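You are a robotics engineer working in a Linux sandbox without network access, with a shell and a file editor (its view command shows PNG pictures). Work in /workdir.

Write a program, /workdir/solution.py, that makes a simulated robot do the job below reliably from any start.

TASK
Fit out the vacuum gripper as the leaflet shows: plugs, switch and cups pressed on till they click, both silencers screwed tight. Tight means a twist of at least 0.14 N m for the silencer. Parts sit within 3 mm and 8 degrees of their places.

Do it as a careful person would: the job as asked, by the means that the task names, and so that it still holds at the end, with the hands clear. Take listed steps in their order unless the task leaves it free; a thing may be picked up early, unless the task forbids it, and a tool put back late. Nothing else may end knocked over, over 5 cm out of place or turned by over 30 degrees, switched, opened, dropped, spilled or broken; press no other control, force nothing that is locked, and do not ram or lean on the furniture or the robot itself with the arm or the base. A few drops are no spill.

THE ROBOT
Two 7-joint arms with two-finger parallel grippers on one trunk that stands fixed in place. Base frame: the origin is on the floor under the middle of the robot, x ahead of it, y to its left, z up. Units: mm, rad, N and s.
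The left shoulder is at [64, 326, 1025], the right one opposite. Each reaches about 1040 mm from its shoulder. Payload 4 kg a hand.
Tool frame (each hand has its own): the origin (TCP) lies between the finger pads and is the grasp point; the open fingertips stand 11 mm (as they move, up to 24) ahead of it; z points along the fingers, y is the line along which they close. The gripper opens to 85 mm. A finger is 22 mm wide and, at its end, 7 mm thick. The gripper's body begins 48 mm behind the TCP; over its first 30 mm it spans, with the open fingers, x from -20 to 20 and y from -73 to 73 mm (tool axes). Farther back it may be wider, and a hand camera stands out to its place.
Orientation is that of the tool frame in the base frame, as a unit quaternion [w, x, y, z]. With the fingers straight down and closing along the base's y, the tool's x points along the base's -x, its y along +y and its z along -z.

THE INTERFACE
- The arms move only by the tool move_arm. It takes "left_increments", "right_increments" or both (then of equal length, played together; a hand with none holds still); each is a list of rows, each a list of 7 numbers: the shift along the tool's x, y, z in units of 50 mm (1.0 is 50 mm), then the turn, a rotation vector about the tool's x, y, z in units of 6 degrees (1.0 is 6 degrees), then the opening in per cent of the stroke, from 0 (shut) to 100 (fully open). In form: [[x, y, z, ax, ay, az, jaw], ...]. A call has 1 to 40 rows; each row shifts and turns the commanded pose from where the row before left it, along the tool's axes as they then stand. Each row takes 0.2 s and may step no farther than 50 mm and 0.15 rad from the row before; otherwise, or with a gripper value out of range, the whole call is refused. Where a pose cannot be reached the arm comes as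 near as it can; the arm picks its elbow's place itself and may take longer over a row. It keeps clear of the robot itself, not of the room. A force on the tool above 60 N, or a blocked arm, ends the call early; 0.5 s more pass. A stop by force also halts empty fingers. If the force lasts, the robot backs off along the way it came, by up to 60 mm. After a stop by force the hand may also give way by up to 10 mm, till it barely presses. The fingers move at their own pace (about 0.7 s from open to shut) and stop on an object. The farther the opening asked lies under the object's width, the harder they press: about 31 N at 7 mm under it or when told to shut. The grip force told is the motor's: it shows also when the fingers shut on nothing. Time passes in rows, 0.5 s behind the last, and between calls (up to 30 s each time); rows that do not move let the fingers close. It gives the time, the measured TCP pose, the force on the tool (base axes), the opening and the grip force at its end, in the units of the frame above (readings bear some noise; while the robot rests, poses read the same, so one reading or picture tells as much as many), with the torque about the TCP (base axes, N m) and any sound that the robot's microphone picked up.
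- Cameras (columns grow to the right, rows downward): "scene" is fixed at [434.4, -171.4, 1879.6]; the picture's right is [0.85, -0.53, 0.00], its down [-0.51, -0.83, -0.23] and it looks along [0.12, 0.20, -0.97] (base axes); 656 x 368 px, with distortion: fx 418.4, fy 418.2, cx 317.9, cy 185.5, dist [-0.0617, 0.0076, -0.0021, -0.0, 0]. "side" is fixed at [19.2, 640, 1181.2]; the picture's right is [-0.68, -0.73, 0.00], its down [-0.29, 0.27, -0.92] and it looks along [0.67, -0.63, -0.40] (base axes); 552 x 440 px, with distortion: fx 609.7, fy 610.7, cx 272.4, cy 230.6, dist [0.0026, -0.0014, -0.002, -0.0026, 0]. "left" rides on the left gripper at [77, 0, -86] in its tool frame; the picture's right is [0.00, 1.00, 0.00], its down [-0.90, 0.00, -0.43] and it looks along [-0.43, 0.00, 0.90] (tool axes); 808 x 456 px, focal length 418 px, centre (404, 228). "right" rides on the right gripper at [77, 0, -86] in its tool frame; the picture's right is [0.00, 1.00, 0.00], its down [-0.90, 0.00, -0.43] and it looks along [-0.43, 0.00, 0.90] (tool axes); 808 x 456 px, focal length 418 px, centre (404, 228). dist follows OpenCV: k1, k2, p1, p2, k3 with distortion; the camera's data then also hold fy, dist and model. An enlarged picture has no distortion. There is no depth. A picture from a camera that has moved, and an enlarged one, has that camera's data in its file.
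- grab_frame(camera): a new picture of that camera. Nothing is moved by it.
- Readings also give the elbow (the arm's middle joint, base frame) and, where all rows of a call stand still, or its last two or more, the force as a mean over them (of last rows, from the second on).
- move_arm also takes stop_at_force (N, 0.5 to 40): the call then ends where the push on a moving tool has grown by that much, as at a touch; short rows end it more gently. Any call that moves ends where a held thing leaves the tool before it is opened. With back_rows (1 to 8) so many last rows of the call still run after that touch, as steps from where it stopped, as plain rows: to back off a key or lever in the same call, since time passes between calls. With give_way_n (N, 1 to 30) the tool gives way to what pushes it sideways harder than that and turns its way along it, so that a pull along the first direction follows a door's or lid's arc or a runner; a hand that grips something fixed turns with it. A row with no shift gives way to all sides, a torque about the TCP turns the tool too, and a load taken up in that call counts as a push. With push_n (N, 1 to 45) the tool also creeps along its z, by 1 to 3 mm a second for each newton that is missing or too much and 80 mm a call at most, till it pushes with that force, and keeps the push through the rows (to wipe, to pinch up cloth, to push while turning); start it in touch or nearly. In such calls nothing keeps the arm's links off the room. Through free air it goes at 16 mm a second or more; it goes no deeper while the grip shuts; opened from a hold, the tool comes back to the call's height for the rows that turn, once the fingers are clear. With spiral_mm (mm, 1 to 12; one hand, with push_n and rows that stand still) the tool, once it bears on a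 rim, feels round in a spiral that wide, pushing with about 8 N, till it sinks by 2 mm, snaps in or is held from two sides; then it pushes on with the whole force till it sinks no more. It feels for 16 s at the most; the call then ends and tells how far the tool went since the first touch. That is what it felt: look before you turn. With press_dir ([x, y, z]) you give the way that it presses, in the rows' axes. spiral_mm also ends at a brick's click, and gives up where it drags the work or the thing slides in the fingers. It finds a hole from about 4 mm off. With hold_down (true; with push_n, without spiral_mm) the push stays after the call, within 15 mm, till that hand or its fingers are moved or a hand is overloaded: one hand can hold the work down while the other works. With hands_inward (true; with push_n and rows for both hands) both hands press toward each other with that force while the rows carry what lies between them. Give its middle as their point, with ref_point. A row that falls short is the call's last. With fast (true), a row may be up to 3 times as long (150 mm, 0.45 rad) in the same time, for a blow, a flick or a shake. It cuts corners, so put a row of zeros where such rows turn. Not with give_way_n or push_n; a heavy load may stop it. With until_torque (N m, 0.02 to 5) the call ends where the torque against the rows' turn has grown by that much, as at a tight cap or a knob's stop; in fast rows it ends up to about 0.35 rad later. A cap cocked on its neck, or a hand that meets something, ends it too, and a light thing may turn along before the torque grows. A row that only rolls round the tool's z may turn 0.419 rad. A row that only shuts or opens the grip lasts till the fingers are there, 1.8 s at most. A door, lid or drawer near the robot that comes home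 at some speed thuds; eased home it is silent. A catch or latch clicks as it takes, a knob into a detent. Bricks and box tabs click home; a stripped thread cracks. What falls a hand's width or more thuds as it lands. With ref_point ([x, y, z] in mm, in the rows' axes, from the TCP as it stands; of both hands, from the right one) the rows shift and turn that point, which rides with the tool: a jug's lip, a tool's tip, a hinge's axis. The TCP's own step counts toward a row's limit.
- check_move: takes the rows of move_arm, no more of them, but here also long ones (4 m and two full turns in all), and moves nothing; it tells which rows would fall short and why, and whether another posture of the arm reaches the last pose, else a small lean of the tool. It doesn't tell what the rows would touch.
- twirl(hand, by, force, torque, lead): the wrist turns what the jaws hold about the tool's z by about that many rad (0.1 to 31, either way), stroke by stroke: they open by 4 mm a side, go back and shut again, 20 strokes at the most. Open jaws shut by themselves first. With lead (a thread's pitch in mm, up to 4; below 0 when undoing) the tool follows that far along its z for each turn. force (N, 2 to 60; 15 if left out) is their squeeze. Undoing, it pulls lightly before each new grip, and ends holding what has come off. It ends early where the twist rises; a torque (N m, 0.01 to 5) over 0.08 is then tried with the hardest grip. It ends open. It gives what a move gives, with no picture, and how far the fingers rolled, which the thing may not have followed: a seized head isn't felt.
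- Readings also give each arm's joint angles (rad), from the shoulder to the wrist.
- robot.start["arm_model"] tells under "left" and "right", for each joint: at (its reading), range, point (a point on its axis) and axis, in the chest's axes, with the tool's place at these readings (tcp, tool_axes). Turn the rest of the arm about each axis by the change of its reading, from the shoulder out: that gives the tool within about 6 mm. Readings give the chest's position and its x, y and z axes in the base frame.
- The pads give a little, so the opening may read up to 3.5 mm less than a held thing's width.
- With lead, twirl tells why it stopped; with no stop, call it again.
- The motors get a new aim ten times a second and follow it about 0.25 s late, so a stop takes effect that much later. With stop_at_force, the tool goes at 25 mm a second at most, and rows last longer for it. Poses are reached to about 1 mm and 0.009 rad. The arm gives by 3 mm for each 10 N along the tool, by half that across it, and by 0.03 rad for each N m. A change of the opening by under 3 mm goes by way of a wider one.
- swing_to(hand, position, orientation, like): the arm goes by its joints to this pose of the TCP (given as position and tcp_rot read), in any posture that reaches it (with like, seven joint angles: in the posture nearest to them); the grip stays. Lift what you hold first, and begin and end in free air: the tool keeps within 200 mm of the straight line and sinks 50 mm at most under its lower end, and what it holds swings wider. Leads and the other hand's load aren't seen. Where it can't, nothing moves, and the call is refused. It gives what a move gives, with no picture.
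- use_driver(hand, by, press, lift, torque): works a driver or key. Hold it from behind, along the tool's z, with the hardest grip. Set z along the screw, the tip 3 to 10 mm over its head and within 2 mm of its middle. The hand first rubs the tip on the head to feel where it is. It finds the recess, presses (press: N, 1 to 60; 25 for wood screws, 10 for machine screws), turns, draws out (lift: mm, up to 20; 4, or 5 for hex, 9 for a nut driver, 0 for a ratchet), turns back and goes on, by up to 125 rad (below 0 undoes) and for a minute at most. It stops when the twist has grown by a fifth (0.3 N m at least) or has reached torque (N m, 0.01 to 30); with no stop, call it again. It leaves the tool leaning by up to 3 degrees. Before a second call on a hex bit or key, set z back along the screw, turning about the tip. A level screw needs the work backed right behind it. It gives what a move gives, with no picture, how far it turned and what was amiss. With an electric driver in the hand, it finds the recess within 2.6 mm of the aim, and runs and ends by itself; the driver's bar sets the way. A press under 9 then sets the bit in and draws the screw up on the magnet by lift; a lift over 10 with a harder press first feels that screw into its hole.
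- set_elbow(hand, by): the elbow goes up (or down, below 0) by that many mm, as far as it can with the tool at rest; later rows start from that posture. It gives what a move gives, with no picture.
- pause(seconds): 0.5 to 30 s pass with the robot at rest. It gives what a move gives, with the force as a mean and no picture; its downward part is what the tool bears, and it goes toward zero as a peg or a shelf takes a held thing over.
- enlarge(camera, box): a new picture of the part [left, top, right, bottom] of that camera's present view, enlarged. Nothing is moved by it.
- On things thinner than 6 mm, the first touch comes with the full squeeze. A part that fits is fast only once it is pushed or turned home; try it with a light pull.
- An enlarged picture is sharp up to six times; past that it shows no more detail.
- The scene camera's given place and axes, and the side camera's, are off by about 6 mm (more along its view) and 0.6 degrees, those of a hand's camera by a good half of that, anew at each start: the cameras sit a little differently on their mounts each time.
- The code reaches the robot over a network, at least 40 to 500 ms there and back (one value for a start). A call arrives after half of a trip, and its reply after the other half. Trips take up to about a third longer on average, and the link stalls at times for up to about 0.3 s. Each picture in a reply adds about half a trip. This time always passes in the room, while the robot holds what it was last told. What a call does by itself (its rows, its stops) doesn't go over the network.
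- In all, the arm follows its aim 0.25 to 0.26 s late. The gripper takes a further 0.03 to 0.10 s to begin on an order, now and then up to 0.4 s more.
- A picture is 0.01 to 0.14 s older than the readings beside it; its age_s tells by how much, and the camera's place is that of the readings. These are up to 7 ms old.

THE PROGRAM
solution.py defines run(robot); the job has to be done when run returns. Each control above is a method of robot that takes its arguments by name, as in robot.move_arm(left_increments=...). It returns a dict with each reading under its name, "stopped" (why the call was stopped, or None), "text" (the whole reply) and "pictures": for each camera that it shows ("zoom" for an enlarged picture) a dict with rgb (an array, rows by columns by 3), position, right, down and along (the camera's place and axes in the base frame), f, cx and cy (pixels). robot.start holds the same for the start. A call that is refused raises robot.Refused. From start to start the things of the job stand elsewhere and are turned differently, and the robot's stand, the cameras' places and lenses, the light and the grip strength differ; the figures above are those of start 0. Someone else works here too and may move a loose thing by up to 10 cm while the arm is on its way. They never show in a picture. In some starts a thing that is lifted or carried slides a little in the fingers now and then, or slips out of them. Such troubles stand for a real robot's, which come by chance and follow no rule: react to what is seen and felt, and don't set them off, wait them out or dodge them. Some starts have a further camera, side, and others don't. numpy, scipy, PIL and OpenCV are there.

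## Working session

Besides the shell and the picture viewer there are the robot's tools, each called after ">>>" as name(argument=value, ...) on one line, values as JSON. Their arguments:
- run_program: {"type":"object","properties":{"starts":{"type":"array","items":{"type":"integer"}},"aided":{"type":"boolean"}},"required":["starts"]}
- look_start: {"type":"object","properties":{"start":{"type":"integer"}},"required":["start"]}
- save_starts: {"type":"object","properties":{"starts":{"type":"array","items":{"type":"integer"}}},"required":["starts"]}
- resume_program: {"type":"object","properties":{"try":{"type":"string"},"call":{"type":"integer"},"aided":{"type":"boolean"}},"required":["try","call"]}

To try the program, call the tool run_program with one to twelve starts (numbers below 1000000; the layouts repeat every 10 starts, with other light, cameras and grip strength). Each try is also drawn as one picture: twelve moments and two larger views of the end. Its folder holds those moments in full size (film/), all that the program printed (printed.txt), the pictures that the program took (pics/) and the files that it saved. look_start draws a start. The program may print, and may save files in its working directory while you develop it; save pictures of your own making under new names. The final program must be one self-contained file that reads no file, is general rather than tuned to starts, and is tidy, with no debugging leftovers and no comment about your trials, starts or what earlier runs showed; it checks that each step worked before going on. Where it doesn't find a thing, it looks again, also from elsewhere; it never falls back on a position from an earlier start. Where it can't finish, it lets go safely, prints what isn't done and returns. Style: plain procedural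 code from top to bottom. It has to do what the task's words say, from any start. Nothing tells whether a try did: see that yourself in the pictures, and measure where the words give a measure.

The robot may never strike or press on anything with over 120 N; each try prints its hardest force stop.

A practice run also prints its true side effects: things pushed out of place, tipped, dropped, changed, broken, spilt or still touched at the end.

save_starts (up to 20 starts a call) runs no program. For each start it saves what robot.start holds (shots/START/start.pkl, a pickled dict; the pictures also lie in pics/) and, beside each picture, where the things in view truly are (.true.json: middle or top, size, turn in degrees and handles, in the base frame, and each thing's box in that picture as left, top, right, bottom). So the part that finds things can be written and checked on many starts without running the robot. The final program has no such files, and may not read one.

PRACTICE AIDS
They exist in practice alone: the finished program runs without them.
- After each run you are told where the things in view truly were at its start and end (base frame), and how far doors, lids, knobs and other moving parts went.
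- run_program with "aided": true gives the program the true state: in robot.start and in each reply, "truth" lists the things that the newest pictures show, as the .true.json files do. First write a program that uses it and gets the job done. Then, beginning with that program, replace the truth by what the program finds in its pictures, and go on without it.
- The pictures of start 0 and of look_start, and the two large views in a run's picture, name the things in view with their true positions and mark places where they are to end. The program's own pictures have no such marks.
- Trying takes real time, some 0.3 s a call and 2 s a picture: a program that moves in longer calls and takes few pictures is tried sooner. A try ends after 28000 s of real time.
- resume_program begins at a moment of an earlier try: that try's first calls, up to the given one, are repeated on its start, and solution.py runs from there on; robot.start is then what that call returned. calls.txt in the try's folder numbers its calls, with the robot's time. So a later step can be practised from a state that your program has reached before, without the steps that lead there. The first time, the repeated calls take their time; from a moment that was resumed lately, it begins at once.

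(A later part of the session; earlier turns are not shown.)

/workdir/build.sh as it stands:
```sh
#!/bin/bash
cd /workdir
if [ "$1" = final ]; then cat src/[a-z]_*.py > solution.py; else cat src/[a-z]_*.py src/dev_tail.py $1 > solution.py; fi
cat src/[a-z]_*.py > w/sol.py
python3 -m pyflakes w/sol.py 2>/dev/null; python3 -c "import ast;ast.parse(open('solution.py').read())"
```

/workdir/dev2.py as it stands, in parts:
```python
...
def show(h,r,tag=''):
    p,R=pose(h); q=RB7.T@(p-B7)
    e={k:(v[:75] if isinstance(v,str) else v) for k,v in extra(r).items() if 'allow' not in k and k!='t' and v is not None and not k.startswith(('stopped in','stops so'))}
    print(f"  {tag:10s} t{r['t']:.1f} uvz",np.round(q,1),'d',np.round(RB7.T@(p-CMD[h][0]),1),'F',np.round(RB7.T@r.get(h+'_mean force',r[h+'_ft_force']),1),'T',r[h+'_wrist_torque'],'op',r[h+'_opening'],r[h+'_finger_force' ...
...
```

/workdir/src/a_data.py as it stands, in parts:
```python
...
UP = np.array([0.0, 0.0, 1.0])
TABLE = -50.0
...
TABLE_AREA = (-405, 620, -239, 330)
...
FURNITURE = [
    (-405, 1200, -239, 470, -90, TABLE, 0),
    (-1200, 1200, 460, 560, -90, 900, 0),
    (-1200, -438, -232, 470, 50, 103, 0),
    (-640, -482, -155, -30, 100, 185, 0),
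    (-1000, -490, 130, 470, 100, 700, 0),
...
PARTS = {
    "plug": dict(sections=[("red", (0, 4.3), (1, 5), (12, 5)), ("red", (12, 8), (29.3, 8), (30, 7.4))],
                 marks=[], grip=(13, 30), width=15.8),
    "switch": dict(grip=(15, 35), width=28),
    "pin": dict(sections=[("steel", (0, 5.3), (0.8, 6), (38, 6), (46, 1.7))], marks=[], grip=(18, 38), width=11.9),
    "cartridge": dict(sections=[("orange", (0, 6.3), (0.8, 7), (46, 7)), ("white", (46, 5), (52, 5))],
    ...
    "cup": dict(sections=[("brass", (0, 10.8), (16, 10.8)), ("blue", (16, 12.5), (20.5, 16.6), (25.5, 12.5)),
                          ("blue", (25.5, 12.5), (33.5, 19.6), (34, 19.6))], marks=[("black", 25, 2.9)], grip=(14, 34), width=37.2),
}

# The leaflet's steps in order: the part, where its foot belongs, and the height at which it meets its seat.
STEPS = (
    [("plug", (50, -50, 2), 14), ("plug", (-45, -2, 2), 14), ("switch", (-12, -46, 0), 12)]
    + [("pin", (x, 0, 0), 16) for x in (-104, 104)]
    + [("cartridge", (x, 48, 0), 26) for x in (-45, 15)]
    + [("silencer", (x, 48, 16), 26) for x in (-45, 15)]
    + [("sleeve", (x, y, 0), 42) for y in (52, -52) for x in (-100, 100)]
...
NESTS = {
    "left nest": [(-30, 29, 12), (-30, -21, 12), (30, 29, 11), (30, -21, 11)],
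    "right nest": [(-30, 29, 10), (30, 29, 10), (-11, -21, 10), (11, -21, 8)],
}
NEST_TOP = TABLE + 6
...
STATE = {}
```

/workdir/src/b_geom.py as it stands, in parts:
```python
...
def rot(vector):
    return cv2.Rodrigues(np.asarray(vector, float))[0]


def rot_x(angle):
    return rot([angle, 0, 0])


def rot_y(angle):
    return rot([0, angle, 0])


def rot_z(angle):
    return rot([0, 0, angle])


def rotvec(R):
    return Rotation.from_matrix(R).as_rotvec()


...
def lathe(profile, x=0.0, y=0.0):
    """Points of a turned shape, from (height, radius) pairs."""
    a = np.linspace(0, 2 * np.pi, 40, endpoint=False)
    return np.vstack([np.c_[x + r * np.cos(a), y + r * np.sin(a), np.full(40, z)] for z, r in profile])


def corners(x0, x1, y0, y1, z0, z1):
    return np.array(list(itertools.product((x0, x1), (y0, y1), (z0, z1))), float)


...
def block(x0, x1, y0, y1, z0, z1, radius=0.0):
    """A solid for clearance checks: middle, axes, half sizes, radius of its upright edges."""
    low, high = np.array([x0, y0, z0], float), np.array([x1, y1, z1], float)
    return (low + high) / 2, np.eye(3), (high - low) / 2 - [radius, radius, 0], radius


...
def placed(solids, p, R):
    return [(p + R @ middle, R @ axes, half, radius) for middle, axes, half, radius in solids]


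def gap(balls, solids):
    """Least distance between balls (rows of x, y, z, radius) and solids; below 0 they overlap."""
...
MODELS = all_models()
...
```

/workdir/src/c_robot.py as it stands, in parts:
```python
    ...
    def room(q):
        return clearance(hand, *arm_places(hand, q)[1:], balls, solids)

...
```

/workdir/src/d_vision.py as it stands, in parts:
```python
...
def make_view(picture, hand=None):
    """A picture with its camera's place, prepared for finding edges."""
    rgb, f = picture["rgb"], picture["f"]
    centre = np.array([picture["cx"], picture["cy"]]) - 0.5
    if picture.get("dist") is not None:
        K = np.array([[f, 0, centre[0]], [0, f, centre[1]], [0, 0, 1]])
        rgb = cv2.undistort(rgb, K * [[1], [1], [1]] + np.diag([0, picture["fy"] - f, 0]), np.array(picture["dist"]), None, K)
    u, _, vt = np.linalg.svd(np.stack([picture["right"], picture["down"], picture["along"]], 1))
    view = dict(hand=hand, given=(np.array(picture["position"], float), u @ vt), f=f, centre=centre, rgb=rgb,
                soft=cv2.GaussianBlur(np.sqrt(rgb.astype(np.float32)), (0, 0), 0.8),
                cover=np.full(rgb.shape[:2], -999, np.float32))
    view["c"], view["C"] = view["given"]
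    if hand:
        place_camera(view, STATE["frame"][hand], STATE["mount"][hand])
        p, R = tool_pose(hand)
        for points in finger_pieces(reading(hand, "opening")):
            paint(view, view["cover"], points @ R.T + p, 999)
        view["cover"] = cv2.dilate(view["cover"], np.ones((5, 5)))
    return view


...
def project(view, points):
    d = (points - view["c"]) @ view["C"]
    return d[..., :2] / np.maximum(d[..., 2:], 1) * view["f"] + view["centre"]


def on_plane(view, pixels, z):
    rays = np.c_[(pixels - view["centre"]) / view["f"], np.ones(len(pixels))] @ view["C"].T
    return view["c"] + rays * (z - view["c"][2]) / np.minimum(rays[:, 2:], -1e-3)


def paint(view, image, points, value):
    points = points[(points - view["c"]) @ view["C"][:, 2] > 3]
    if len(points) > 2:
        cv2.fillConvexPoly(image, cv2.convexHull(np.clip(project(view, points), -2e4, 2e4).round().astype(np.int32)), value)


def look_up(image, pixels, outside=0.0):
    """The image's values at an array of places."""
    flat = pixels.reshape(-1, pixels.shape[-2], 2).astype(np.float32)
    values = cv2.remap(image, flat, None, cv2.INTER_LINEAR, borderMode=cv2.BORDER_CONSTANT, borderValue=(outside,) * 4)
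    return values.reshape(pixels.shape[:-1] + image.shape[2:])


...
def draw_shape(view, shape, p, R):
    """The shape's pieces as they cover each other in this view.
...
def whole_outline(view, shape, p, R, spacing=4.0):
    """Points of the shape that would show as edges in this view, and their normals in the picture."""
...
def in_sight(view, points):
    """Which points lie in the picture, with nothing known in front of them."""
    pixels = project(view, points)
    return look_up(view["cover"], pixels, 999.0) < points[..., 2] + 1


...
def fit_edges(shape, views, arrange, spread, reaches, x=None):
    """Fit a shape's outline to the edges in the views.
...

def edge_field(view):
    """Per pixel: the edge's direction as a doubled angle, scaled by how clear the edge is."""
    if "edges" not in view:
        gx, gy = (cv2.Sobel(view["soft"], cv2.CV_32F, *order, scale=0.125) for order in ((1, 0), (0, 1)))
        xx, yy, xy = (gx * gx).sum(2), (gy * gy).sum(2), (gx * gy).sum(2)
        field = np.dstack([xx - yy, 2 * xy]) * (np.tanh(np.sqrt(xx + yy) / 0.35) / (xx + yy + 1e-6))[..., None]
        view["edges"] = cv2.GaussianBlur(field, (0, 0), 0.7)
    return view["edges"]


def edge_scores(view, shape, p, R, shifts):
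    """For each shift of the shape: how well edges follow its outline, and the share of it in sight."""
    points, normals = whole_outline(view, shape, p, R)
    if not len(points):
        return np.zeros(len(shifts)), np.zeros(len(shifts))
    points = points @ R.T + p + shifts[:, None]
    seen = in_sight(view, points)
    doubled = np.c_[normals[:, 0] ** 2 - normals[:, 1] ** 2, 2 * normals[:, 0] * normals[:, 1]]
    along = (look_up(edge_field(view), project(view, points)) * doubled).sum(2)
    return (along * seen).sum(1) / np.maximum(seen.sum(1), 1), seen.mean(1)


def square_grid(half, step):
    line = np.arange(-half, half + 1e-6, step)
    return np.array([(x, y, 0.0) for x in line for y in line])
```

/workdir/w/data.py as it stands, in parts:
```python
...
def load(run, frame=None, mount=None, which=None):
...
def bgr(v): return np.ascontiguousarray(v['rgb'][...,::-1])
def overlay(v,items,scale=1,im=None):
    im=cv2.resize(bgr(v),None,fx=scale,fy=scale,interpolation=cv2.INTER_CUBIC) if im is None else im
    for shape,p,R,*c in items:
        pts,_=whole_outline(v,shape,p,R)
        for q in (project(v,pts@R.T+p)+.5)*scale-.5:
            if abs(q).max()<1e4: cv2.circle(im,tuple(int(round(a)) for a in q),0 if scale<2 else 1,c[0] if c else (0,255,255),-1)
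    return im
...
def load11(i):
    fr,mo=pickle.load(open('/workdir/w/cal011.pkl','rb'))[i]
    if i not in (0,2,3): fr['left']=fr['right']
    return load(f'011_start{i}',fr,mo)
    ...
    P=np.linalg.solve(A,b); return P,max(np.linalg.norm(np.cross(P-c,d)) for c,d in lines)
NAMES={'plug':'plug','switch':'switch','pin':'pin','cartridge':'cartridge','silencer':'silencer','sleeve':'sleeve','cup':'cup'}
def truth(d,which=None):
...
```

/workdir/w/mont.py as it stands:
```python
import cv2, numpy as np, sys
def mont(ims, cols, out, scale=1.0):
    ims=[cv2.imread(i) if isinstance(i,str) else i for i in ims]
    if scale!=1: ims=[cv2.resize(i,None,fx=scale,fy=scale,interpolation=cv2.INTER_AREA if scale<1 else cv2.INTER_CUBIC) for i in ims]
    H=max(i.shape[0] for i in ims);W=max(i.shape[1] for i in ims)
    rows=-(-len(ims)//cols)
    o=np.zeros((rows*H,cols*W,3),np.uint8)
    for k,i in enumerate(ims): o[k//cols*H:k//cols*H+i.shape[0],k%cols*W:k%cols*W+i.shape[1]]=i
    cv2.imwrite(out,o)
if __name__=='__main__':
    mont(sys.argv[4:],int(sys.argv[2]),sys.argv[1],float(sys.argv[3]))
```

View /workdir/w/a.png

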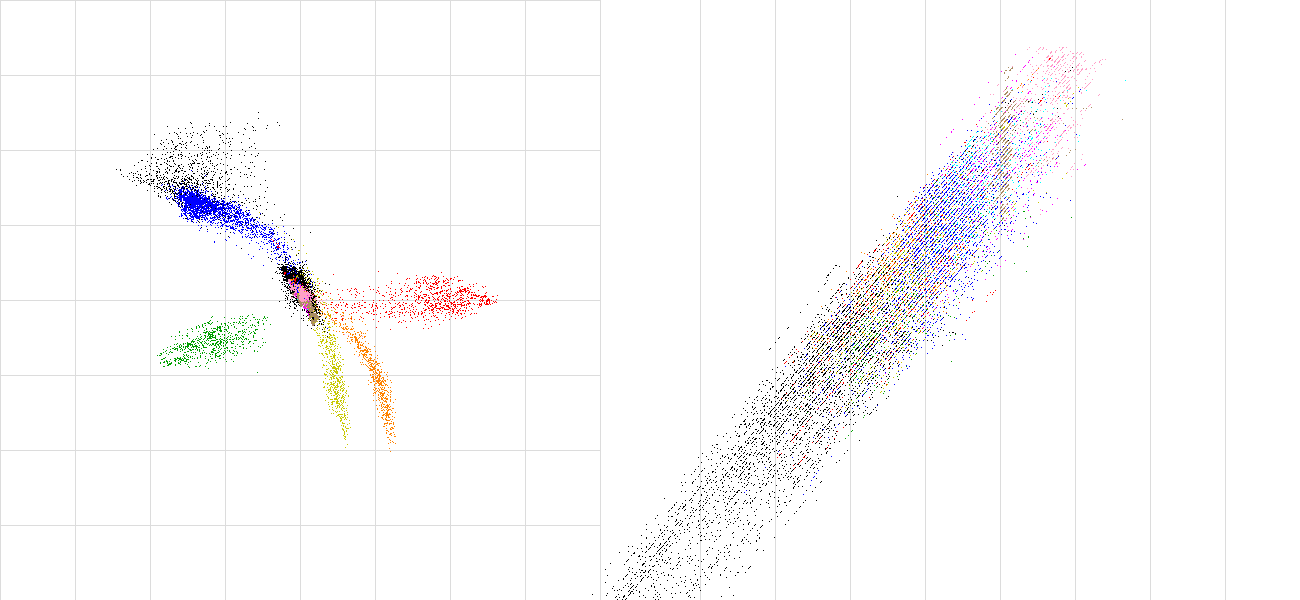

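```bash
cd /workdir && python3 - <<'E'
s=open('src/d_vision.py').read()
a=s.index('def edge_field'); 
s=s[:a]+'''def edge_field(view):
    """Per pixel: the edge's direction as a doubled angle, scaled by how clear the edge is."""
    fields = view["fields"]
    if "edges" not in fields:
        gx, gy = (cv2.Sobel(view["soft"], cv2.CV_32F, *order, scale=0.125) for order in ((1, 0), (0, 1)))
        xx, yy, xy = (gx * gx).sum(2), (gy * gy).sum(2), (gx * gy).sum(2)
        field = np.dstack([xx - yy, 2 * xy]) * (np.tanh(np.sqrt(xx + yy) / 0.3) / (xx + yy + 1e-6))[..., None]
        fields["edges"] = cv2.GaussianBlur(field, (0, 0), 0.7)
    return fields["edges"]


def ramp(values, zero, one):
    return np.clip((values - zero) / (one - zero), 0, 1)


def colour_field(view, colour):
    """Per pixel: how well it agrees with a colour, from 0 to 1."""
    fields = view["fields"]
    if colour not in fields:
        logs = np.log(view["soft"] ** 2 + 8)
        red, blue, light = logs[..., 0] - logs[..., 1], logs[..., 2] - logs[..., 1], logs.mean(2)
        hue, vivid = np.degrees(np.arctan2(blue, red)), np.hypot(red, blue)
        dark = ramp(light - (np.percentile(light, 65) + 5.0) / 2, -0.45, -0.9)
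        for name, (middle, spread) in HUES.items():
            fields[name] = ramp(vivid, 0.18, 0.32) * ramp(np.abs((hue - middle + 180) % 360 - 180), spread + 10, spread)
        fields["black"] = dark * ramp(vivid, 0.45, 0.3)
        fields["white"] = fields["steel"] = (1 - dark) * ramp(vivid, 0.3, 0.18)
        fields["letters"] = 1 - dark
    return fields[colour]


def edge_scores(view, shape, p, R, shifts):
    """For each shift of the shape: how well edges follow its outline, and the share of it in sight."""
    points, normals = whole_outline(view, shape, p, R)
    if not len(points):
        return np.zeros(len(shifts)), np.zeros(len(shifts))
    points = (points @ R.T + p).astype(np.float32) + shifts[:, None].astype(np.float32)
    pixels = project(view, points)
    seen = look_up(view["cover"], pixels, 999.0) < points[..., 2] + 1
    doubled = np.c_[normals[:, 0] ** 2 - normals[:, 1] ** 2, 2 * normals[:, 0] * normals[:, 1]]
    along = (look_up(edge_field(view), pixels) * doubled).sum(2)
    return (along * seen).sum(1) / np.maximum(seen.sum(1), 1), seen.mean(1)


def colour_scores(view, shape, p, R, shifts):
    """For each shift of the shape: how well the picture agrees with its colours."""
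    layers, low, _ = draw_shape(view, shape, p, R)
    agree, total = np.zeros(len(shifts)), np.full(len(shifts), 1e-6)
    for index, part in enumerate(shape):
        pixels = np.argwhere(layers == index)[:, ::-1] + low
        if len(pixels):
            points = on_plane(view, pixels[::1 + len(pixels) // 29], (R @ part["points"].mean(0) + p)[2]) + shifts[:, None]
            weights = in_sight(view, points) * np.sqrt(len(pixels)) / points.shape[1]
            agree += (look_up(colour_field(view, part["colour"]), project(view, points)) * weights).sum(1)
            total += weights.sum(1)
    return agree / total


def scores(kind, views, p, R, shifts=np.zeros((1, 3))):
    """How well a thing at this pose, for each shift, explains the views; and how many views' worth of it they show."""
    shape, total, sight = MODELS[kind]["shape"], np.zeros(len(shifts)), np.zeros(len(shifts))
    for view in views:
        edges, seen = edge_scores(view, shape, p, R, shifts)
        if seen.any():
            total += seen * edges * (colour_scores(view, shape, p, R, shifts) if kind in PARTS else 1)
            sight += seen
    return total / np.maximum(sight, 0.5), sight


def square_grid(half, step):
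    line = np.arange(-half, half + 1e-6, step)
    return np.array([(x, y, 0.0) for x in line for y in line])
'''
s=s.replace('''soft=cv2.GaussianBlur(np.sqrt(rgb.astype(np.float32)), (0, 0), 0.8),
''','''soft=cv2.GaussianBlur(np.sqrt(rgb.astype(np.float32)), (0, 0), 0.8), fields={},
''')
s=s.replace('''def look_up(image''','''def behind(view, solids):
    """The view, knowing that these solids hide what lies below them. Its cover holds their heights."""
    slabs = []
    for middle, axes, half, radius in solids:
        rim = (corners(-half[0], half[0], -half[1], half[1], 0, 0)[::2, None] + lathe([(0, radius)])[::5]).reshape(-1, 3)
        levels = np.linspace(-half[2], half[2], int(min(2 + half[2] / 4, 25)))
        slabs += [np.vstack([rim + low * UP, rim + high * UP]) @ axes.T + middle for low, high in zip(levels, levels[1:])]
    cover = np.full_like(view["cover"], -999)
    for points in sorted(slabs, key=lambda points: points[:, 2].max()):
        paint(view, cover, points, points[:, 2].max())
    return dict(view, cover=np.maximum(view["cover"], cover))


def shrunk(view, times):
    """The view with fewer pixels, for rough searches."""
    def smaller(image, way):
        return cv2.resize(image, None, fx=1 / times, fy=1 / times, interpolation=way)

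    return dict(view, f=view["f"] / times, centre=(view["centre"] + 0.5) / times - 0.5, fields={},
                soft=cv2.GaussianBlur(smaller(view["soft"], cv2.INTER_AREA), (0, 0), 0.6),
                cover=smaller(view["cover"], cv2.INTER_NEAREST))


def look_up(image''')
open('src/d_vision.py','w').write(s)
s=open('src/a_data.py').read()
s=s.replace('''# The leaflet's steps''','''# Hues in degrees, with their spread, in the plane of log(red / green) and log(blue / green).
HUES = {"red": (0, 15), "orange": (-43, 12), "brass": (-68, 12), "green": (-155, 25), "blue": (130, 25)}

# The leaflet's steps''').replace('marks=[("black", 25, 2.9)]','marks=[("blue", 25, 2.9)]')
open('src/a_data.py','w').write(s)
E
cat > src/f_things.py <<'E'


# ---------------------------------------------------------------- finding the loose things

def new_thing(kind, p, R, score=1.0):
    return dict(kind=kind, p=p, R=R, score=score, mounted=False)


def middle_of(thing):
    return thing["p"] + thing["R"] @ MODELS[thing["kind"]]["middle"]


def solids_of(things):
    return [solid for thing in things for solid in placed(MODELS[thing["kind"]]["solids"], thing["p"], thing["R"])]


def loose_parts():
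    return [thing for thing in STATE["things"] if thing["kind"] in PARTS and not thing["mounted"]]


def hiding_solids():
    """What may hide a loose part: the higher furniture, the body with what is on it, the nests and the leaflet."""
    furniture = [block(*limits) for limits in FURNITURE if TABLE < limits[5] < 300]
    return furniture + MODELS["body"]["solids"] + solids_of([t for t in STATE["things"] if t["kind"] not in PARTS or t["mounted"]])


def ground(points):
    """The height of what lies under these points: the table, a nest or the body."""
    z = np.full(points.shape[:-1], TABLE)
    for nest in STATE["things"]:
        if nest["kind"] in NESTS:
            z[(np.abs((points - nest["p"]) @ nest["R"])[..., :2] < [57, 54.5]).all(-1)] = NEST_TOP
    z[(np.abs(points[..., :2]) < [124, 74]).all(-1)] = 0
    return z


def resting_ways(kind):
    """The ways in which a part can rest, upright first."""
    if kind == "switch":
        return [np.eye(3), rot_x(np.pi / 2), rot_x(-np.pi / 2), rot_y(np.pi / 2), rot_y(-np.pi / 2), rot_x(np.pi)]
    lying = rot_y(1.32 if kind == "cup" else np.pi / 2)
    return [np.eye(3), lying] + ([rot_x(np.pi)] if kind in ("plug", "silencer", "cup") else [])


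def resting_place(kind, R, middle, level):
    """Where the foot of a part is, if it rests at that level with its middle over that point."""
    model = MODELS[kind]
    return np.r_[(middle - R @ model["middle"])[:2], level - (model["points"] @ R[2]).min()]


def headings(kind, R, step=15):
    round_from_above = kind != "switch" and abs(R[2, 2]) > 0.9
    return [R] if round_from_above else [rot_z(a) @ R for a in np.radians(np.arange(0, 360, step))]


def refined(thing, views, reaches=(4, 3, 2, 2), slack=3.0):
    """The thing with its pose fitted to the views."""
    kind, middle = thing["kind"], middle_of(thing)
    tilt = 0.002 if kind not in PARTS else 0.05 if abs(thing["R"][2, 2]) < 0.9 or kind == "switch" else 0.01

    def arrange(x):
        R = rot(x[3:]) @ thing["R"]
        return middle + x[:3] - R @ MODELS[kind]["middle"], R

    turn = 0.1 if len(headings(kind, thing["R"])) > 1 or kind not in PARTS else 1e-4
    p, R = arrange(fit_edges(MODELS[kind]["shape"], views, arrange, [slack, slack, 0.3, tilt, tilt, turn], reaches)[0])
    return dict(thing, p=p, R=R, score=scores(kind, views, p, R)[0][0])


def find_stand(kind, views, around, half, turns):
    """The leaflet or a nest, somewhere round its usual place on the table."""
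    rough, shifts, trials = [shrunk(view, 3) for view in views], square_grid(half, 4), []
    for R in map(rot_z, np.radians(turns)):
        score, sight = scores(kind, rough, np.array([*around, TABLE]), R, shifts)
        score *= np.sqrt(sight)
        trials.append((score.max(), shifts[score.argmax()] + [*around, TABLE], R))
    best = sorted(trials, key=lambda trial: -trial[0])[:3]
    found = [refined(refined(new_thing(kind, p, R), rough, (3, 2, 2), 10), views) for _, p, R in best]
    return max(found, key=lambda thing: thing["score"])


def table_grid(step):
    x0, x1, y0, y1 = TABLE_AREA
    x, y = np.meshgrid(np.arange(x0, x1, step), np.arange(y0, y1, step))
    return np.dstack([x, y, np.zeros_like(x)]).astype(float)


def peaks(values, least, size):
    """Rows and columns of the highest local peaks."""
    found = np.argwhere((values >= cv2.dilate(values, np.ones((size, size)))) & (values > least))
    return found[np.argsort(-values[tuple(found.T)])][:14]


def colour_seeds(kind, way, views):
    """Places where the views agree on the part's main colour, if it rests this way."""
    model, grid = MODELS[kind], table_grid(2.5)
    heights = [(part["points"] @ way[2]).mean() for part in model["shape"] if part["colour"] == PARTS[kind]["colour"]]
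    grid[..., 2] = ground(grid) + heights[0 if kind == "switch" else -1] - (model["points"] @ way[2]).min()
    agree, sight = np.zeros(grid.shape[:2]), np.zeros(grid.shape[:2])
    for view in views:
        seen = in_sight(view, grid)
        agree += seen * look_up(colour_field(view, PARTS[kind]["colour"]), project(view, grid))
        sight += seen
    return [grid[r, c] for r, c in peaks(cv2.GaussianBlur(agree / np.maximum(sight, 1), (0, 0), 2), 0.25, 7)]


def edge_seeds(kind, way, views):
    """Places where the views show the outline of a colourless part, if it rests this way."""
    grid, rough = table_grid(2.5), [shrunk(view, 1.5) for view in views]
    grid[..., 2] = ground(grid)
    best = np.zeros(grid.shape[:2])
    for r, c in itertools.product(*(range(0, size, 32) for size in best.shape)):
        tile = grid[r:r + 32, c:c + 32].reshape(-1, 3)
        near = best_views(rough, tile.mean(0), 4, tile)
        for R in headings(kind, way, 20):
            if near and R[1, 2] > -1e-6:
                score = scores(kind, near, resting_place(kind, R, tile.mean(0), tile[:, 2].mean()), R, tile - tile.mean(0))[0]
                best[r:r + 32, c:c + 32] = np.maximum(best[r:r + 32, c:c + 32], score.reshape(best[r:r + 32, c:c + 32].shape))
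    return [grid[r, c] for r, c in peaks(best, 0.2, 9)]


def best_views(views, at, count, points=None):
    """The nearest views that show something of these points."""
    points = at + square_grid(10, 10) + 12 * UP if points is None else points + 12 * UP
    return sorted((view for view in views if in_sight(view, points).mean() > 0.2), key=lambda view: np.linalg.norm(view["c"] - at))[:count]


def part_near(kind, way, views, at, half):
    """The best pose for a part that rests this way near a point."""
    views, trials = best_views(views, at, 5), []
    rough, shifts = [shrunk(view, max(1, view["f"] / np.linalg.norm(view["c"] - at) / 0.8)) for view in views], square_grid(half, 1.5)
    for R, level in itertools.product(headings(kind, way), np.unique(ground(at + square_grid(8, 8)))):
        p = resting_place(kind, R, at, level)
        score = scores(kind, rough, p, R, shifts)[0] * (ground(at + shifts) == level)
        trials.append(new_thing(kind, p + shifts[score.argmax()], R, score.max()))
    trials.sort(key=lambda thing: -thing["score"])
    return max((refined(refined(thing, rough, (2, 2)), views) for thing in trials[:4 if len(trials) > 4 else 1]), key=lambda thing: thing["score"])


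def overlap(a, b):
    """Whether two things claim the same room."""
    core = MODELS[a["kind"]]["middle"] * np.linspace(0.2, 1.8, 5)[:, None]
    return gap(np.c_[core @ a["R"].T + a["p"], np.full(5, 2.0)], solids_of([b])) < 0


def missing(kind):
    return sum(step[0] == kind for step in STEPS) - sum(thing["kind"] == kind for thing in STATE["things"])


def find_parts(views):
    """Add the loose parts that these views show to the known things: upright ones first, then those that fell over."""
    views = [behind(view, hiding_solids()) for view in views]
    found = []
    for upright, least in ((True, 0.5), (False, 0.5), (None, 0.25)):
        for kind in PARTS:
            if missing(kind) and upright is not None:
                clear = [behind(view, solids_of(loose_parts())) for view in views]
                for way in resting_ways(kind)[:1] if upright else resting_ways(kind)[1:]:
                    seeds = (edge_seeds if kind == "pin" else colour_seeds)(kind, way, clear)
                    found += [part_near(kind, way, clear, seed, 7.5 if upright or kind == "pin" else 15) for seed in seeds]
        for thing in sorted(found, key=lambda thing: -thing["score"]):
            if thing["score"] > least and missing(thing["kind"]) and not any(overlap(thing, known) or overlap(known, thing) for known in loose_parts()):
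                STATE["things"].append(thing)
    return found


def find_things(views):
    """Forget where the loose things were, and find them in these views."""
    STATE["things"] = [thing for thing in STATE["things"] if thing["mounted"]]
    clear = [behind(view, hiding_solids()) for view in views]
    stands = [find_stand("leaflet", clear, (-30, 230), 150, np.arange(-36, 37, 2))]
    stands += [find_stand(kind, clear, (x, -39), 110, np.arange(-44, 45, 4)) for kind, x in zip(NESTS, (-235, 235))]
    STATE["things"] += [thing for thing in stands if thing["score"] > 0.3]
    return find_parts(views)
E
python3 - <<'E'
s=open('/workdir/src/a_data.py').read()
for k,c in dict(plug='red',switch='green',pin='steel',cartridge='orange',silencer='black',sleeve='black',cup='blue').items():
    s=s.replace(f'"{k}": dict(',f'"{k}": dict(colour="{c}", ')
open('/workdir/src/a_data.py','w').write(s)
E
./build.sh; cd w; cat > t4.py <<'E'
from data import *
import sys
for i in map(int,sys.argv[1:]):
    d,vs=load11(i); T=truth(d)
    vs=[v for v in vs if v['hand'] and v['entry']['frame'][v['hand']][0].any()]
    use=vs[-6:]+vs[:1]
    t=time.time(); found=find_things(use); print('start',i,'%.1fs'%(time.time()-t))
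    line=[]
    for th in STATE['things']:
        m=middle_of(th)
        if th['kind'] not in PARTS: print('  ',th['kind'],th['p'],'%.1f'%np.degrees(rotvec(th['R'])[2]),'%.2f'%th['score']); continue
        e=min([np.linalg.norm(u['c']-m) for u in T if u['kind']==th['kind']]+[99])
        line.append('%s %.2f e%.1f'%(th['kind'][:3],th['score'],e)+('' if th['R'][2,2]>.9 and th['kind']!='switch' else ' %s z%s x%s'%(m,th['R'][:,2],th['R'][:,0])))
    print('  ',' | '.join(line))
    rest=[f for f in found if not any(overlap(f,k) and f['kind']==k['kind'] for k in loose_parts())]
    print('   missing',{k:missing(k) for k in PARTS if missing(k)},'best rest',[(f['kind'],round(f['score'],2),middle_of(f).round().tolist()) for f in sorted(rest,key=lambda f:-f['score'])[:4]])
    pickle.dump(STATE['things'],open(f'/workdir/w/things{i}.pkl','wb'))
    mont([overlay(v,[(MODELS[t['kind']]['shape'],t['p'],t['R']) for t in STATE['things']]) for v in use[:6]],2,f'/workdir/w/s{i}.png')
E
python3 t4.py 0 5
```

```text
start 0 153.7s
   leaflet [-79.95 210.28 -48.84] -2.0 0.92
   left nest [-234.76  -39.19  -50.46] 0.0 0.86
   right nest [242.91 -38.72 -50.58] -3.0 0.69
   cup 0.95 e1.1 | sle 0.86 e0.9 | plu 0.84 e1.0 | sle 0.83 e1.1 | cup 0.81 e1.4 | cup 0.80 e1.5 | sil 0.77 e1.7 | sle 0.77 e1.2 | sil 0.77 e0.8 | car 0.76 e0.6 | cup 0.76 e0.8 | sle 0.75 e1.4 | car 0.72 e0.5 | plu 0.68 e1.0 | pin 0.63 e99.0 | pin 0.67 e99.0 [ 125.04 -201.5   -44.  ] z[ 0.25  0.97 -0.  ] x[-0. -0. -1.] | swi 0.63 e1.3 [316.17  23.73 -36.  ] z[ 0.48  0.88 -0.01] x[-0.88  0.48  0.03]
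   missing {} best rest [('pin', np.float64(0.52), [-202.0, -88.0, -39.0]), ('pin', np.float64(0.49), [235.0, -88.0, -40.0]), ('pin', np.float64(0.49), [-44.0, -127.0, -27.0]), ('pin', np.float64(0.48), [-258.0, -90.0, -39.0])]
start 5 112.0s
   leaflet [ -5.9  221.29 -48.78] 4.9 0.96
   left nest [-224.1   -74.38  -50.79] 3.7 0.84
   right nest [234.83 -39.43 -50.24] 0.0 0.67
   cup 0.86 e1.3 | cup 0.80 e1.6 | cup 0.78 e1.5 | cup 0.77 e1.0 | plu 0.77 e1.4 | sil 0.76 e1.3 | sle 0.74 e1.1 | sil 0.72 e1.2 | sle 0.70 e1.1 | car 0.69 e0.7 | sle 0.69 e0.8 | plu 0.68 e1.7 | sle 0.67 e0.6 | pin 0.64 e99.0 | pin 0.56 e99.0 | swi 0.55 e99.0 [  90.94 -103.53  -31.29] z[ 0.03 -0.03  1.  ] x[-0.39  0.92  0.04] | car 0.66 e0.9 [-298.82 -173.41  -43.03] z[-0.99 -0.11 -0.04] x[ 0.05 -0.01 -1.  ]
   missing {} best rest [('pin', np.float64(0.56), [100.0, 52.0, 23.0]), ('pin', np.float64(0.55), [-100.0, 51.0, 23.0]), ('pin', np.float64(0.47), [-169.0, -161.0, -28.0]), ('pin', np.float64(0.46), [38.0, 224.0, -27.0])]
```

```bash
cd /workdir/w && cat > t5.py <<'E'
from data import *
ims=[]
for i,false in ((0,[(-44,-127)]),(5,[(-169,-161)]),(2,[]),(4,[]),(7,[])):
    d,vs=load11(i); T=truth(d)
    vs=[v for v in vs if v['hand'] and v['entry']['frame'][v['hand']][0].any()]; use=vs[-6:]+vs[:1]
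    if i in(0,5):
        th=pickle.load(open(f'things{i}.pkl','rb')); STATE['things']=[t for t in th if t['kind'] not in PARTS]; print([(t['p'],t['score']) for t in th if t['kind']=='pin'])
    use=[behind(v,hiding_solids()) for v in use]
    for t in T:
        if t['kind']=='pin' and t['tilt']<3:
            f=refined(new_thing('pin',np.r_[t['c'][:2],t['foot']],np.eye(3)),use); row=[]
            print(i,t['c'],'%.2f'%f['score'],[(round(float(edge_scores(v,MODELS['pin']['shape'],f['p'],f['R'],np.zeros((1,3)))[0][0]),2),round(float(colour_scores(v,MODELS['pin']['shape'],f['p'],f['R'],np.zeros((1,3)))[0]),2)) for v in best_views(use,t['c'],7)])
            for v in best_views(use,t['c'],3):
                q=project(v,t['c']); im=cv2.getRectSubPix(bgr(v),(70,70),tuple(map(float,q))); ims.append(cv2.resize(im,None,fx=2.5,fy=2.5,interpolation=cv2.INTER_CUBIC))
mont(ims,9,'a.png')
E
python3 t5.py
```

```text
[(array([ 99.6 , -51.58,  -0.12]), np.float64(0.6299003379183168)), (array([ 119.28, -223.77,  -43.97]), np.float64(0.6652419418472494))]
0 [-218.77  127.88  -26.23] 0.28 [(0.38, 0.93), (0.45, 0.67), (0.48, 0.43)]
0 [ -42.85 -127.17  -26.23] 0.49 [(0.69, 0.98), (0.42, 0.92), (0.46, 0.99), (0.61, 0.84), (0.58, 0.76)]
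[(array([101.02, -51.61,  -0.73]), np.float64(0.6394105661351529)), (array([-97.79, -54.71,   0.07]), np.float64(0.5615424042999893))]
5 [-168.16 -160.6   -26.6 ] 0.47 [(0.54, 1.0), (0.38, 0.98), (0.51, 0.97), (0.49, 1.0)]
2 [ -22.48 -201.47  -26.34] 0.51 [(0.45, 0.99), (0.61, 1.0), (0.53, 0.9)]
2 [-298.51 -119.59  -26.34] 0.37 [(0.4, 0.96), (0.27, 0.89), (0.54, 0.91)]
4 [-149.95   49.56  -26.54] 0.58 [(0.56, 1.0), (0.38, 1.0), (0.58, 1.0), (0.74, 0.94), (0.72, 0.92)]
4 [-231.98    4.32  -20.54] 0.66 [(0.53, 1.0), (0.66, 1.0), (0.72, 1.0), (0.68, 1.0), (0.7, 1.0)]
7 [  80.67 -101.97  -26.94] 0.54 [(0.45, 0.91), (0.51, 0.92), (0.65, 0.94), (0.59, 0.99), (0.58, 0.91), (0.67, 1.0)]
7 [-321.7   110.83  -26.94] 0.64 [(0.58, 1.0), (0.78, 0.97), (0.65, 0.98)]
```

View /workdir/w/a.png

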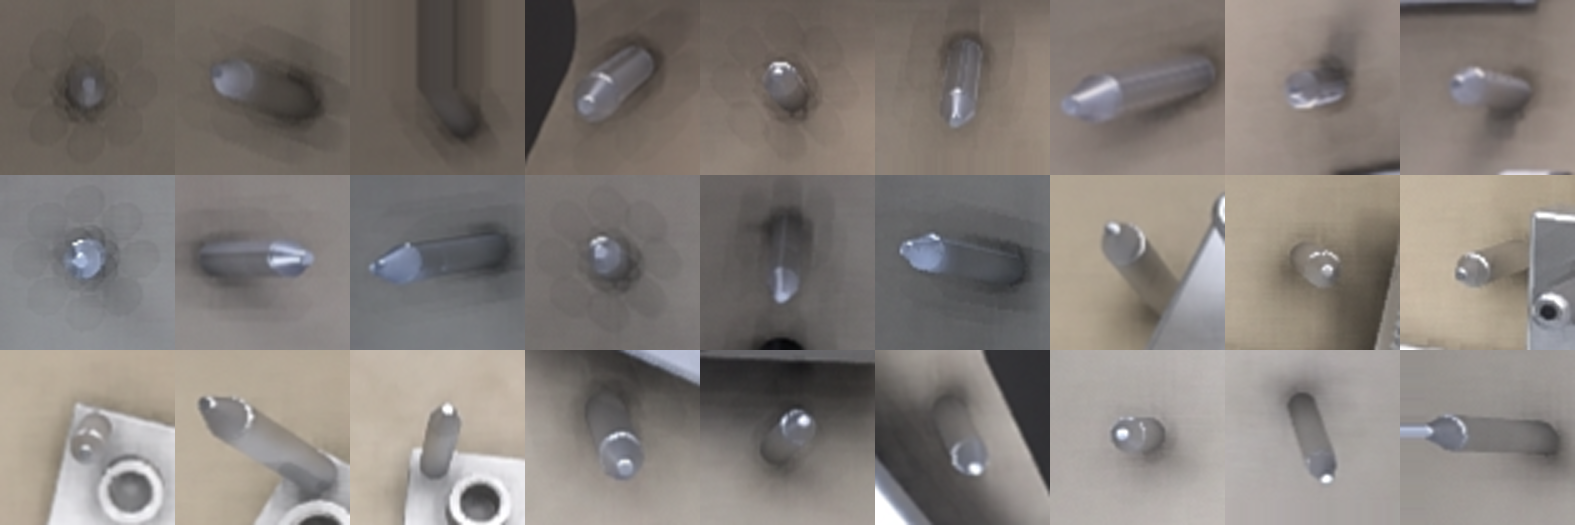

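```bash
cd /workdir && python3 - <<'E'
s=open('src/a_data.py').read()
s=s.replace('sections=[("steel", (0, 5.3), (0.8, 6), (38, 6), (46, 1.7))]','sections=[("steel", (0, 5.3), (0.8, 6), (38, 6)), ("steel", (38, 6), (46, 1.7))]')
open('src/a_data.py','w').write(s)
s=open('src/d_vision.py').read()
s=s.replace('''        fields["white"] = fields["steel"] = (1 - dark) * ramp(vivid, 0.3, 0.18)
''','''        fields["white"] = (1 - dark) * ramp(vivid, 0.35, 0.22)
        fields["steel"] = ramp(light, 3.6, 4.1) * ramp(vivid, 0.4, 0.28)
''').replace("np.sqrt(xx + yy) / 0.3)","np.sqrt(xx + yy) / 0.2)")
s=s.replace('''    d = (points - view["c"]) @ view["C"]
    return d[..., :2] / np.maximum(d[..., 2:], 1) * view["f"] + view["centre"]
''','''    d = (points - view["c"]).reshape(-1, 3) @ view["C"]
    return (d[:, :2] * (view["f"] / np.maximum(d[:, 2:], 1)) + view["centre"]).reshape(points.shape[:-1] + (2,))
''').replace("(points @ R.T + p).astype(np.float32) + shifts[:, None].astype(np.float32)","points @ R.T + p + shifts[:, None]")
s=s.replace("along = (look_up(edge_field(view), pixels) * doubled).sum(2)","along = np.einsum(\"spk,pk->sp\", look_up(edge_field(view), pixels), doubled)")
s=s.replace('''            weights = in_sight(view, points) * np.sqrt(len(pixels)) / points.shape[1]
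''','''            weights = in_sight(view, points) * np.sqrt(len(pixels)) / points.shape[1]
''').replace("len(pixels) // 29]","len(pixels) // 17]")
open('src/d_vision.py','w').write(s)
s=open('src/f_things.py').read()
a=s.index('def edge_seeds'); b=s.index('def best_views')
s=s[:a]+'''def edge_seeds(kind, way, views):
    """Places where the views show the outline of a colourless part, if it rests this way."""
    grid, rough = table_grid(2.5), [shrunk(view, 1.5) for view in views]
    grid[..., 2] = ground(grid)
    core = grid + UP * (0.8 * np.ptp(MODELS[kind]["points"] @ way[2]))
    busy = agreement(rough, [cv2.GaussianBlur(np.linalg.norm(edge_field(view), axis=2), (0, 0), 2.5) for view in rough], core)
    best = np.zeros(grid.shape[:2])
    for r, c in itertools.product(*(range(0, size, 32) for size in best.shape)):
        cells = tuple((np.argwhere(busy[r:r + 32, c:c + 32] > 0.33) + [r, c]).T)
        if len(cells[0]):
            tile = grid[cells]
            at, near = tile.mean(0), best_views(rough, tile.mean(0), 4, tile)
            for R in headings(kind, way, 20):
                if R[1, 2] > -1e-6:
                    score, sight = scores(kind, near, resting_place(kind, R, at, at[2]), R, tile - at)
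                    best[cells] = np.maximum(best[cells], backed(score, sight))
    return [grid[r, c] for r, c in peaks(best, 0.25, 9)]


'''+s[b:]
a=s.index('def colour_seeds'); b=s.index('def edge_seeds')
s=s[:a]+'''def agreement(views, fields, points):
    """The mean of the fields at these points, over the views that show them."""
    total, sight = np.zeros(points.shape[:-1]), np.zeros(points.shape[:-1])
    for view, field in zip(views, fields):
        pixels = project(view, points)
        seen = look_up(view["cover"], pixels, 999.0) < points[..., 2] + 1
        total += seen * look_up(field, pixels)
        sight += seen
    return total / np.maximum(sight, 1)


def colour_seeds(kind, way, views):
    """Places where the views agree on the part's main colour, if it rests this way."""
    model, colour, grid = MODELS[kind], PARTS[kind]["colour"], table_grid(2.5)
    heights = [(part["points"] @ way[2]).mean() for part in model["shape"] if part["colour"] == colour]
    grid[..., 2] = ground(grid) + heights[-1] - (model["points"] @ way[2]).min()
    agree = agreement(views, [colour_field(view, colour) for view in views], grid)
    return [grid[r, c] for r, c in peaks(cv2.GaussianBlur(agree, (0, 0), 2), 0.3, 9)]


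'''+s[b:]
s=s.replace('''def refined(''','''def backed(score, sight):
    """A score, lowered where less than two full views back it."""
    return score * np.sqrt(np.minimum(sight / 2, 1))


def refined(''')
s=s.replace('''    return dict(thing, p=p, R=R, score=scores(kind, views, p, R)[0][0])''','''    score, sight = scores(kind, views, p, R)
    return dict(thing, p=p, R=R, score=score[0], sight=sight[0])''')
a=s.index('def part_near'); b=s.index('def find_things')
s=s[:a]+'''def part_near(kind, way, views, at, half):
    """The best pose for a part that rests this way near a point."""
    views, trials = best_views(views, at, 5), []
    rough, shifts = [shrunk(view, max(1, view["f"] / np.linalg.norm(view["c"] - at) / 0.7)) for view in views[:3]], square_grid(half, 2)
    for R, level in itertools.product(headings(kind, way), np.unique(ground(at + square_grid(8, 8)))):
        p = resting_place(kind, R, at, level)
        score = scores(kind, rough, p, R, shifts)[0] * (ground(at + shifts) == level)
        trials.append(new_thing(kind, p + shifts[score.argmax()], R, score.max()))
    trials.sort(key=lambda thing: -thing["score"])
    close = [thing for thing in trials[:4] if thing["score"] >= 0.75 * trials[0]["score"]]
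    return max((refined(thing, views) for thing in close), key=lambda thing: thing["score"])


def clashes(thing, solids):
    """Whether a part would claim the same room as the solids."""
    core = MODELS[thing["kind"]]["middle"] * np.linspace(0.3, 1.7, 5)[:, None]
    return gap(np.c_[core @ thing["R"].T + thing["p"], np.full(5, 2.5)], solids) < 0


def missing(kind):
    return sum(step[0] == kind for step in STEPS) - sum(thing["kind"] == kind for thing in STATE["things"])


def find_parts(views):
    """Add the loose parts that these views show to the known things: clear upright ones first, then the rest."""
    views, found = [behind(view, hiding_solids()) for view in views], []

    def search(kind, ways, half):
        clear = [behind(view, solids_of(loose_parts())) for view in views]
        for way in ways:
            seeds = (edge_seeds if kind == "pin" else colour_seeds)(kind, way, clear)
            found.extend(part_near(kind, way, clear, seed, half) for seed in seeds)

    def accept(least):
        for thing in sorted(found, key=lambda thing: -backed(thing["score"], thing["sight"])):
            taken = MODELS["body"]["solids"] + solids_of([known for known in STATE["things"] if known["kind"] not in NESTS])
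            if backed(thing["score"], thing["sight"]) > least and missing(thing["kind"]) and not clashes(thing, taken):
                STATE["things"].append(thing)

    for kinds in (("cup", "plug", "cartridge", "switch"), ("silencer", "sleeve"), ("pin",)):
        for kind in filter(missing, kinds):
            search(kind, resting_ways(kind)[:1], 6)
        accept(0.55)
        for kind in filter(missing, kinds):
            search(kind, resting_ways(kind)[1:], 12)
        accept(0.55)
    accept(0.3)
    return found


'''+s[b:]
open('src/f_things.py','w').write(s)
s=open('w/t4.py').read()
s=s.replace("overlap(f,k) and f['kind']==k['kind'] for k in loose_parts())]","clashes(f,solids_of([k])) for k in loose_parts()) and not clashes(f,MODELS['body']['solids'])]").replace("round(f['score'],2)","float(round(backed(f['score'],f['sight']),2))").replace("key=lambda f:-f['score'])[:4]","key=lambda f:-backed(f['score'],f['sight']))[:3]").replace("th['score'],e)","backed(th['score'],th['sight']),e)")
open('w/t4.py','w').write(s)
E
./build.sh; cd w; python3 -m cProfile -s cumtime t4.py 0 5 | cut -c1-420 | head -42
```

```text
         2202804 function calls (2185054 primitive calls) in 100.768 seconds

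   Ordered by: cumulative time

   ncalls  tottime  percall  cumtime  percall filename:lineno(function)
    380/1    0.008    0.000  100.770  100.770 {built-in method builtins.exec}
        1    0.000    0.000  100.769  100.769 t4.py:1(<module>)
        1    0.001    0.001   99.280   99.280 sol.py:1048(find_things)
      334    0.318    0.001   92.274    0.276 sol.py:698(scores)
     1334   15.671    0.012   86.339    0.065 sol.py:671(edge_scores)
        3    0.006    0.002   84.705   28.235 sol.py:929(find_stand)
    31420   40.681    0.001   40.825    0.001 sol.py:471(project)
     8070    0.126    0.000   16.360    0.002 sol.py:510(look_up)
        1    0.001    0.001   14.461   14.461 sol.py:1021(find_parts)
        7    0.002    0.000   14.236    2.034 sol.py:1025(search)
     8807   13.413    0.002   13.413    0.002 {remap}
      345    0.001    0.000   12.005    0.035 {method 'extend' of 'list' objects}
       43    0.002    0.000   12.004    0.279 sol.py:1029(<genexpr>)
       32    0.015    0.000   12.002    0.375 sol.py:998(part_near)
     1334    0.010    0.000    8.213    0.006 einsumfunc.py:1057(einsum)
     1334    8.203    0.006    8.203    0.006 {built-in method numpy._core._multiarray_umath.c_einsum}
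     2220    1.363    0.001    6.196    0.003 sol.py:552(whole_outline)
      627    0.343    0.001    5.572    0.009 sol.py:684(colour_scores)
       57    0.006    0.000    5.211    0.091 sol.py:914(refined)
    43333    3.897    0.000    3.897    0.000 {method 'reduce' of 'numpy.ufunc' objects}
       57    0.178    0.003    3.751    0.066 sol.py:599(fit_edges)
     2146    2.287    0.001    3.675    0.002 sol.py:654(colour_field)
     2847    1.235    0.000    3.573    0.001 sol.py:531(draw_shape)
    52722    3.018    0.000    3.018    0.000 {method 'astype' of 'numpy.ndarray' objects}
       56    0.008    0.000    2.792    0.050 __init__.py:1(<module>)
      886    0.055    0.000    2.602    0.003 sol.py:572(outline)
    13949    0.047    0.000    2.551    0.000 {method 'sum' of 'numpy.ndarray' objects}
    13949    0.020    0.000    2.504    0.000 _methods.py:49(_sum)
     1334    0.598    0.000    2.370    0.002 sol.py:639(edge_field)
13693/10627    0.015    0.000    2.304    0.000 {built-in method builtins.max}
       71    0.002    0.000    2.291    0.032 sol.py:1008(<genexpr>)
       12    0.012    0.001    1.909    0.159 sol.py:964(colour_seeds)
     3753    0.019    0.000    1.278    0.000 {method 'mean' of 'numpy.ndarray' objects}
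     3753    0.145    0.000    1.259    0.000 _methods.py:117(_mean)
    79143    0.176    0.000    1.256    0.000 fromnumeric.py:51(_wrapfunc)
    473/1    0.006    0.000    1.044    1.044 <frozen importlib._bootstrap>:1349(_find_and_load)
    472/1    0.005    0.000    1.044    1.044 <frozen importlib._bootstrap>:1304(_find_and_load_unlocked)
```

```bash
cd /workdir && python3 - <<'E'
s=open('src/d_vision.py').read()
a=s.index('def edge_scores'); b=s.index('def scores')
s=s[:a]+'''def sweep(view, field, points, shifts):
    """A field's values at the points, for each shift of them, and which are in sight."""
    a, b = ((points - view["c"]) @ view["C"]).astype(np.float32), (shifts @ view["C"]).astype(np.float32)
    scale = np.float32(view["f"]) / np.maximum(a[:, 2, None] + b[:, 2], 1)
    x, y = ((a[:, k, None] + b[:, k]) * scale + np.float32(view["centre"][k]) for k in (0, 1))
    cover = cv2.remap(view["cover"], x, y, cv2.INTER_NEAREST, borderMode=cv2.BORDER_CONSTANT, borderValue=999)
    return cv2.remap(field, x, y, cv2.INTER_LINEAR), cover < points[:, 2, None] + shifts[:, 2] + 1


def edge_scores(view, shape, p, R, shifts):
    """For each shift of the shape: how well edges follow its outline, and the share of it in sight."""
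    points, normals = whole_outline(view, shape, p, R)
    if not len(points):
        return np.zeros(len(shifts)), np.zeros(len(shifts))
    some = np.linspace(0, len(points) - 1, min(len(points), 90)).astype(int)
    edges, seen = sweep(view, edge_field(view), points[some] @ R.T + p, shifts)
    nx, ny = normals[some].T.astype(np.float32)
    along = (nx * nx - ny * ny) @ (edges[..., 0] * seen) + (2 * nx * ny) @ (edges[..., 1] * seen)
    return along / np.maximum(seen.sum(0), 1), seen.mean(0)


def colour_scores(view, shape, p, R, shifts):
    """For each shift of the shape: how well the picture agrees with its colours."""
    layers, low, _ = draw_shape(view, shape, p, R)
    agree, total = np.zeros(len(shifts)), np.full(len(shifts), 1e-6)
    for index, part in enumerate(shape):
        pixels = np.argwhere(layers == index)[:, ::-1] + low
        if len(pixels):
            points = on_plane(view, pixels[::1 + len(pixels) // 23], (R @ part["points"].mean(0) + p)[2])
            values, seen = sweep(view, colour_field(view, part["colour"]), points, shifts)
            agree += np.sqrt(len(pixels)) * (values * seen).mean(0)
            total += np.sqrt(len(pixels)) * seen.mean(0)
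    return agree / total


'''+s[b:]
open('src/d_vision.py','w').write(s)
s=open('src/f_things.py').read()
s=s.replace('''    rough, shifts, trials = [shrunk(view, 3) for view in views], square_grid(half, 4), []
''','''    shifts, trials = square_grid(half, 4), []
    rough = [shrunk(view, 3) for view in best_views(views, np.array([*around, TABLE]), 4, shifts + [*around, TABLE])]
''')
s=s.replace("if in_sight(view, points).mean() > 0.2)","if in_sight(view, points).mean() > 0.12)")
open('src/f_things.py','w').write(s)
E
./build.sh; cd w; (OMP_NUM_THREADS=1 python3 t4.py 0 1 2 3 4 > o1 &  OMP_NUM_THREADS=1 python3 t4.py 5 6 7 8 9 > o2; wait); cat o1 o2 | cut -c1-560
```

```text
Traceback (most recent call last):
  File "/workdir/w/t4.py", line 7, in <module>
    t=time.time(); found=find_things(use); print('start',i,'%.1fs'%(time.time()-t))
                         ~~~~~~~~~~~^^^^^
  File "/workdir/w/sol.py", line 1064, in find_things
    return find_parts(views)
  File "/workdir/w/sol.py", line 1048, in find_parts
    search(kind, resting_ways(kind)[:1], 6)
    ~~~~~~^^^^^^^^^^^^^^^^^^^^^^^^^^^^^^^^^
  File "/workdir/w/sol.py", line 1038, in search
    found.extend(part_near(kind, way, clear, seed, half) for seed in seeds)
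    ~~~~~~~~~~~~^^^^^^^^^^^^^^^^^^^^^^^^^^^^^^^^^^^^^^^^^^^^^^^^^^^^^^^^^^^
  File "/workdir/w/sol.py", line 1038, in <genexpr>
    found.extend(part_near(kind, way, clear, seed, half) for seed in seeds)
                 ~~~~~~~~~^^^^^^^^^^^^^^^^^^^^^^^^^^^^^^
  File "/workdir/w/sol.py", line 1017, in part_near
    return max((refined(thing, views) for thing in close), key=lambda thing: thing["score"])
ValueError: max() iterable argument is empty
Traceback (most recent call last):
  File "/workdir/w/t4.py", line 7, in <module>
    t=time.time(); found=find_things(use); print('start',i,'%.1fs'%(time.time()-t))
                         ~~~~~~~~~~~^^^^^
  File "/workdir/w/sol.py", line 1064, in find_things
    return find_parts(views)
  File "/workdir/w/sol.py", line 1048, in find_parts
    search(kind, resting_ways(kind)[:1], 6)
    ~~~~~~^^^^^^^^^^^^^^^^^^^^^^^^^^^^^^^^^
  File "/workdir/w/sol.py", line 1038, in search
    found.extend(part_near(kind, way, clear, seed, half) for seed in seeds)
    ~~~~~~~~~~~~^^^^^^^^^^^^^^^^^^^^^^^^^^^^^^^^^^^^^^^^^^^^^^^^^^^^^^^^^^^
  File "/workdir/w/sol.py", line 1038, in <genexpr>
    found.extend(part_near(kind, way, clear, seed, half) for seed in seeds)
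                 ~~~~~~~~~^^^^^^^^^^^^^^^^^^^^^^^^^^^^^^
  File "/workdir/w/sol.py", line 1017, in part_near
    return max((refined(thing, views) for thing in close), key=lambda thing: thing["score"])
ValueError: max() iterable argument is empty
```

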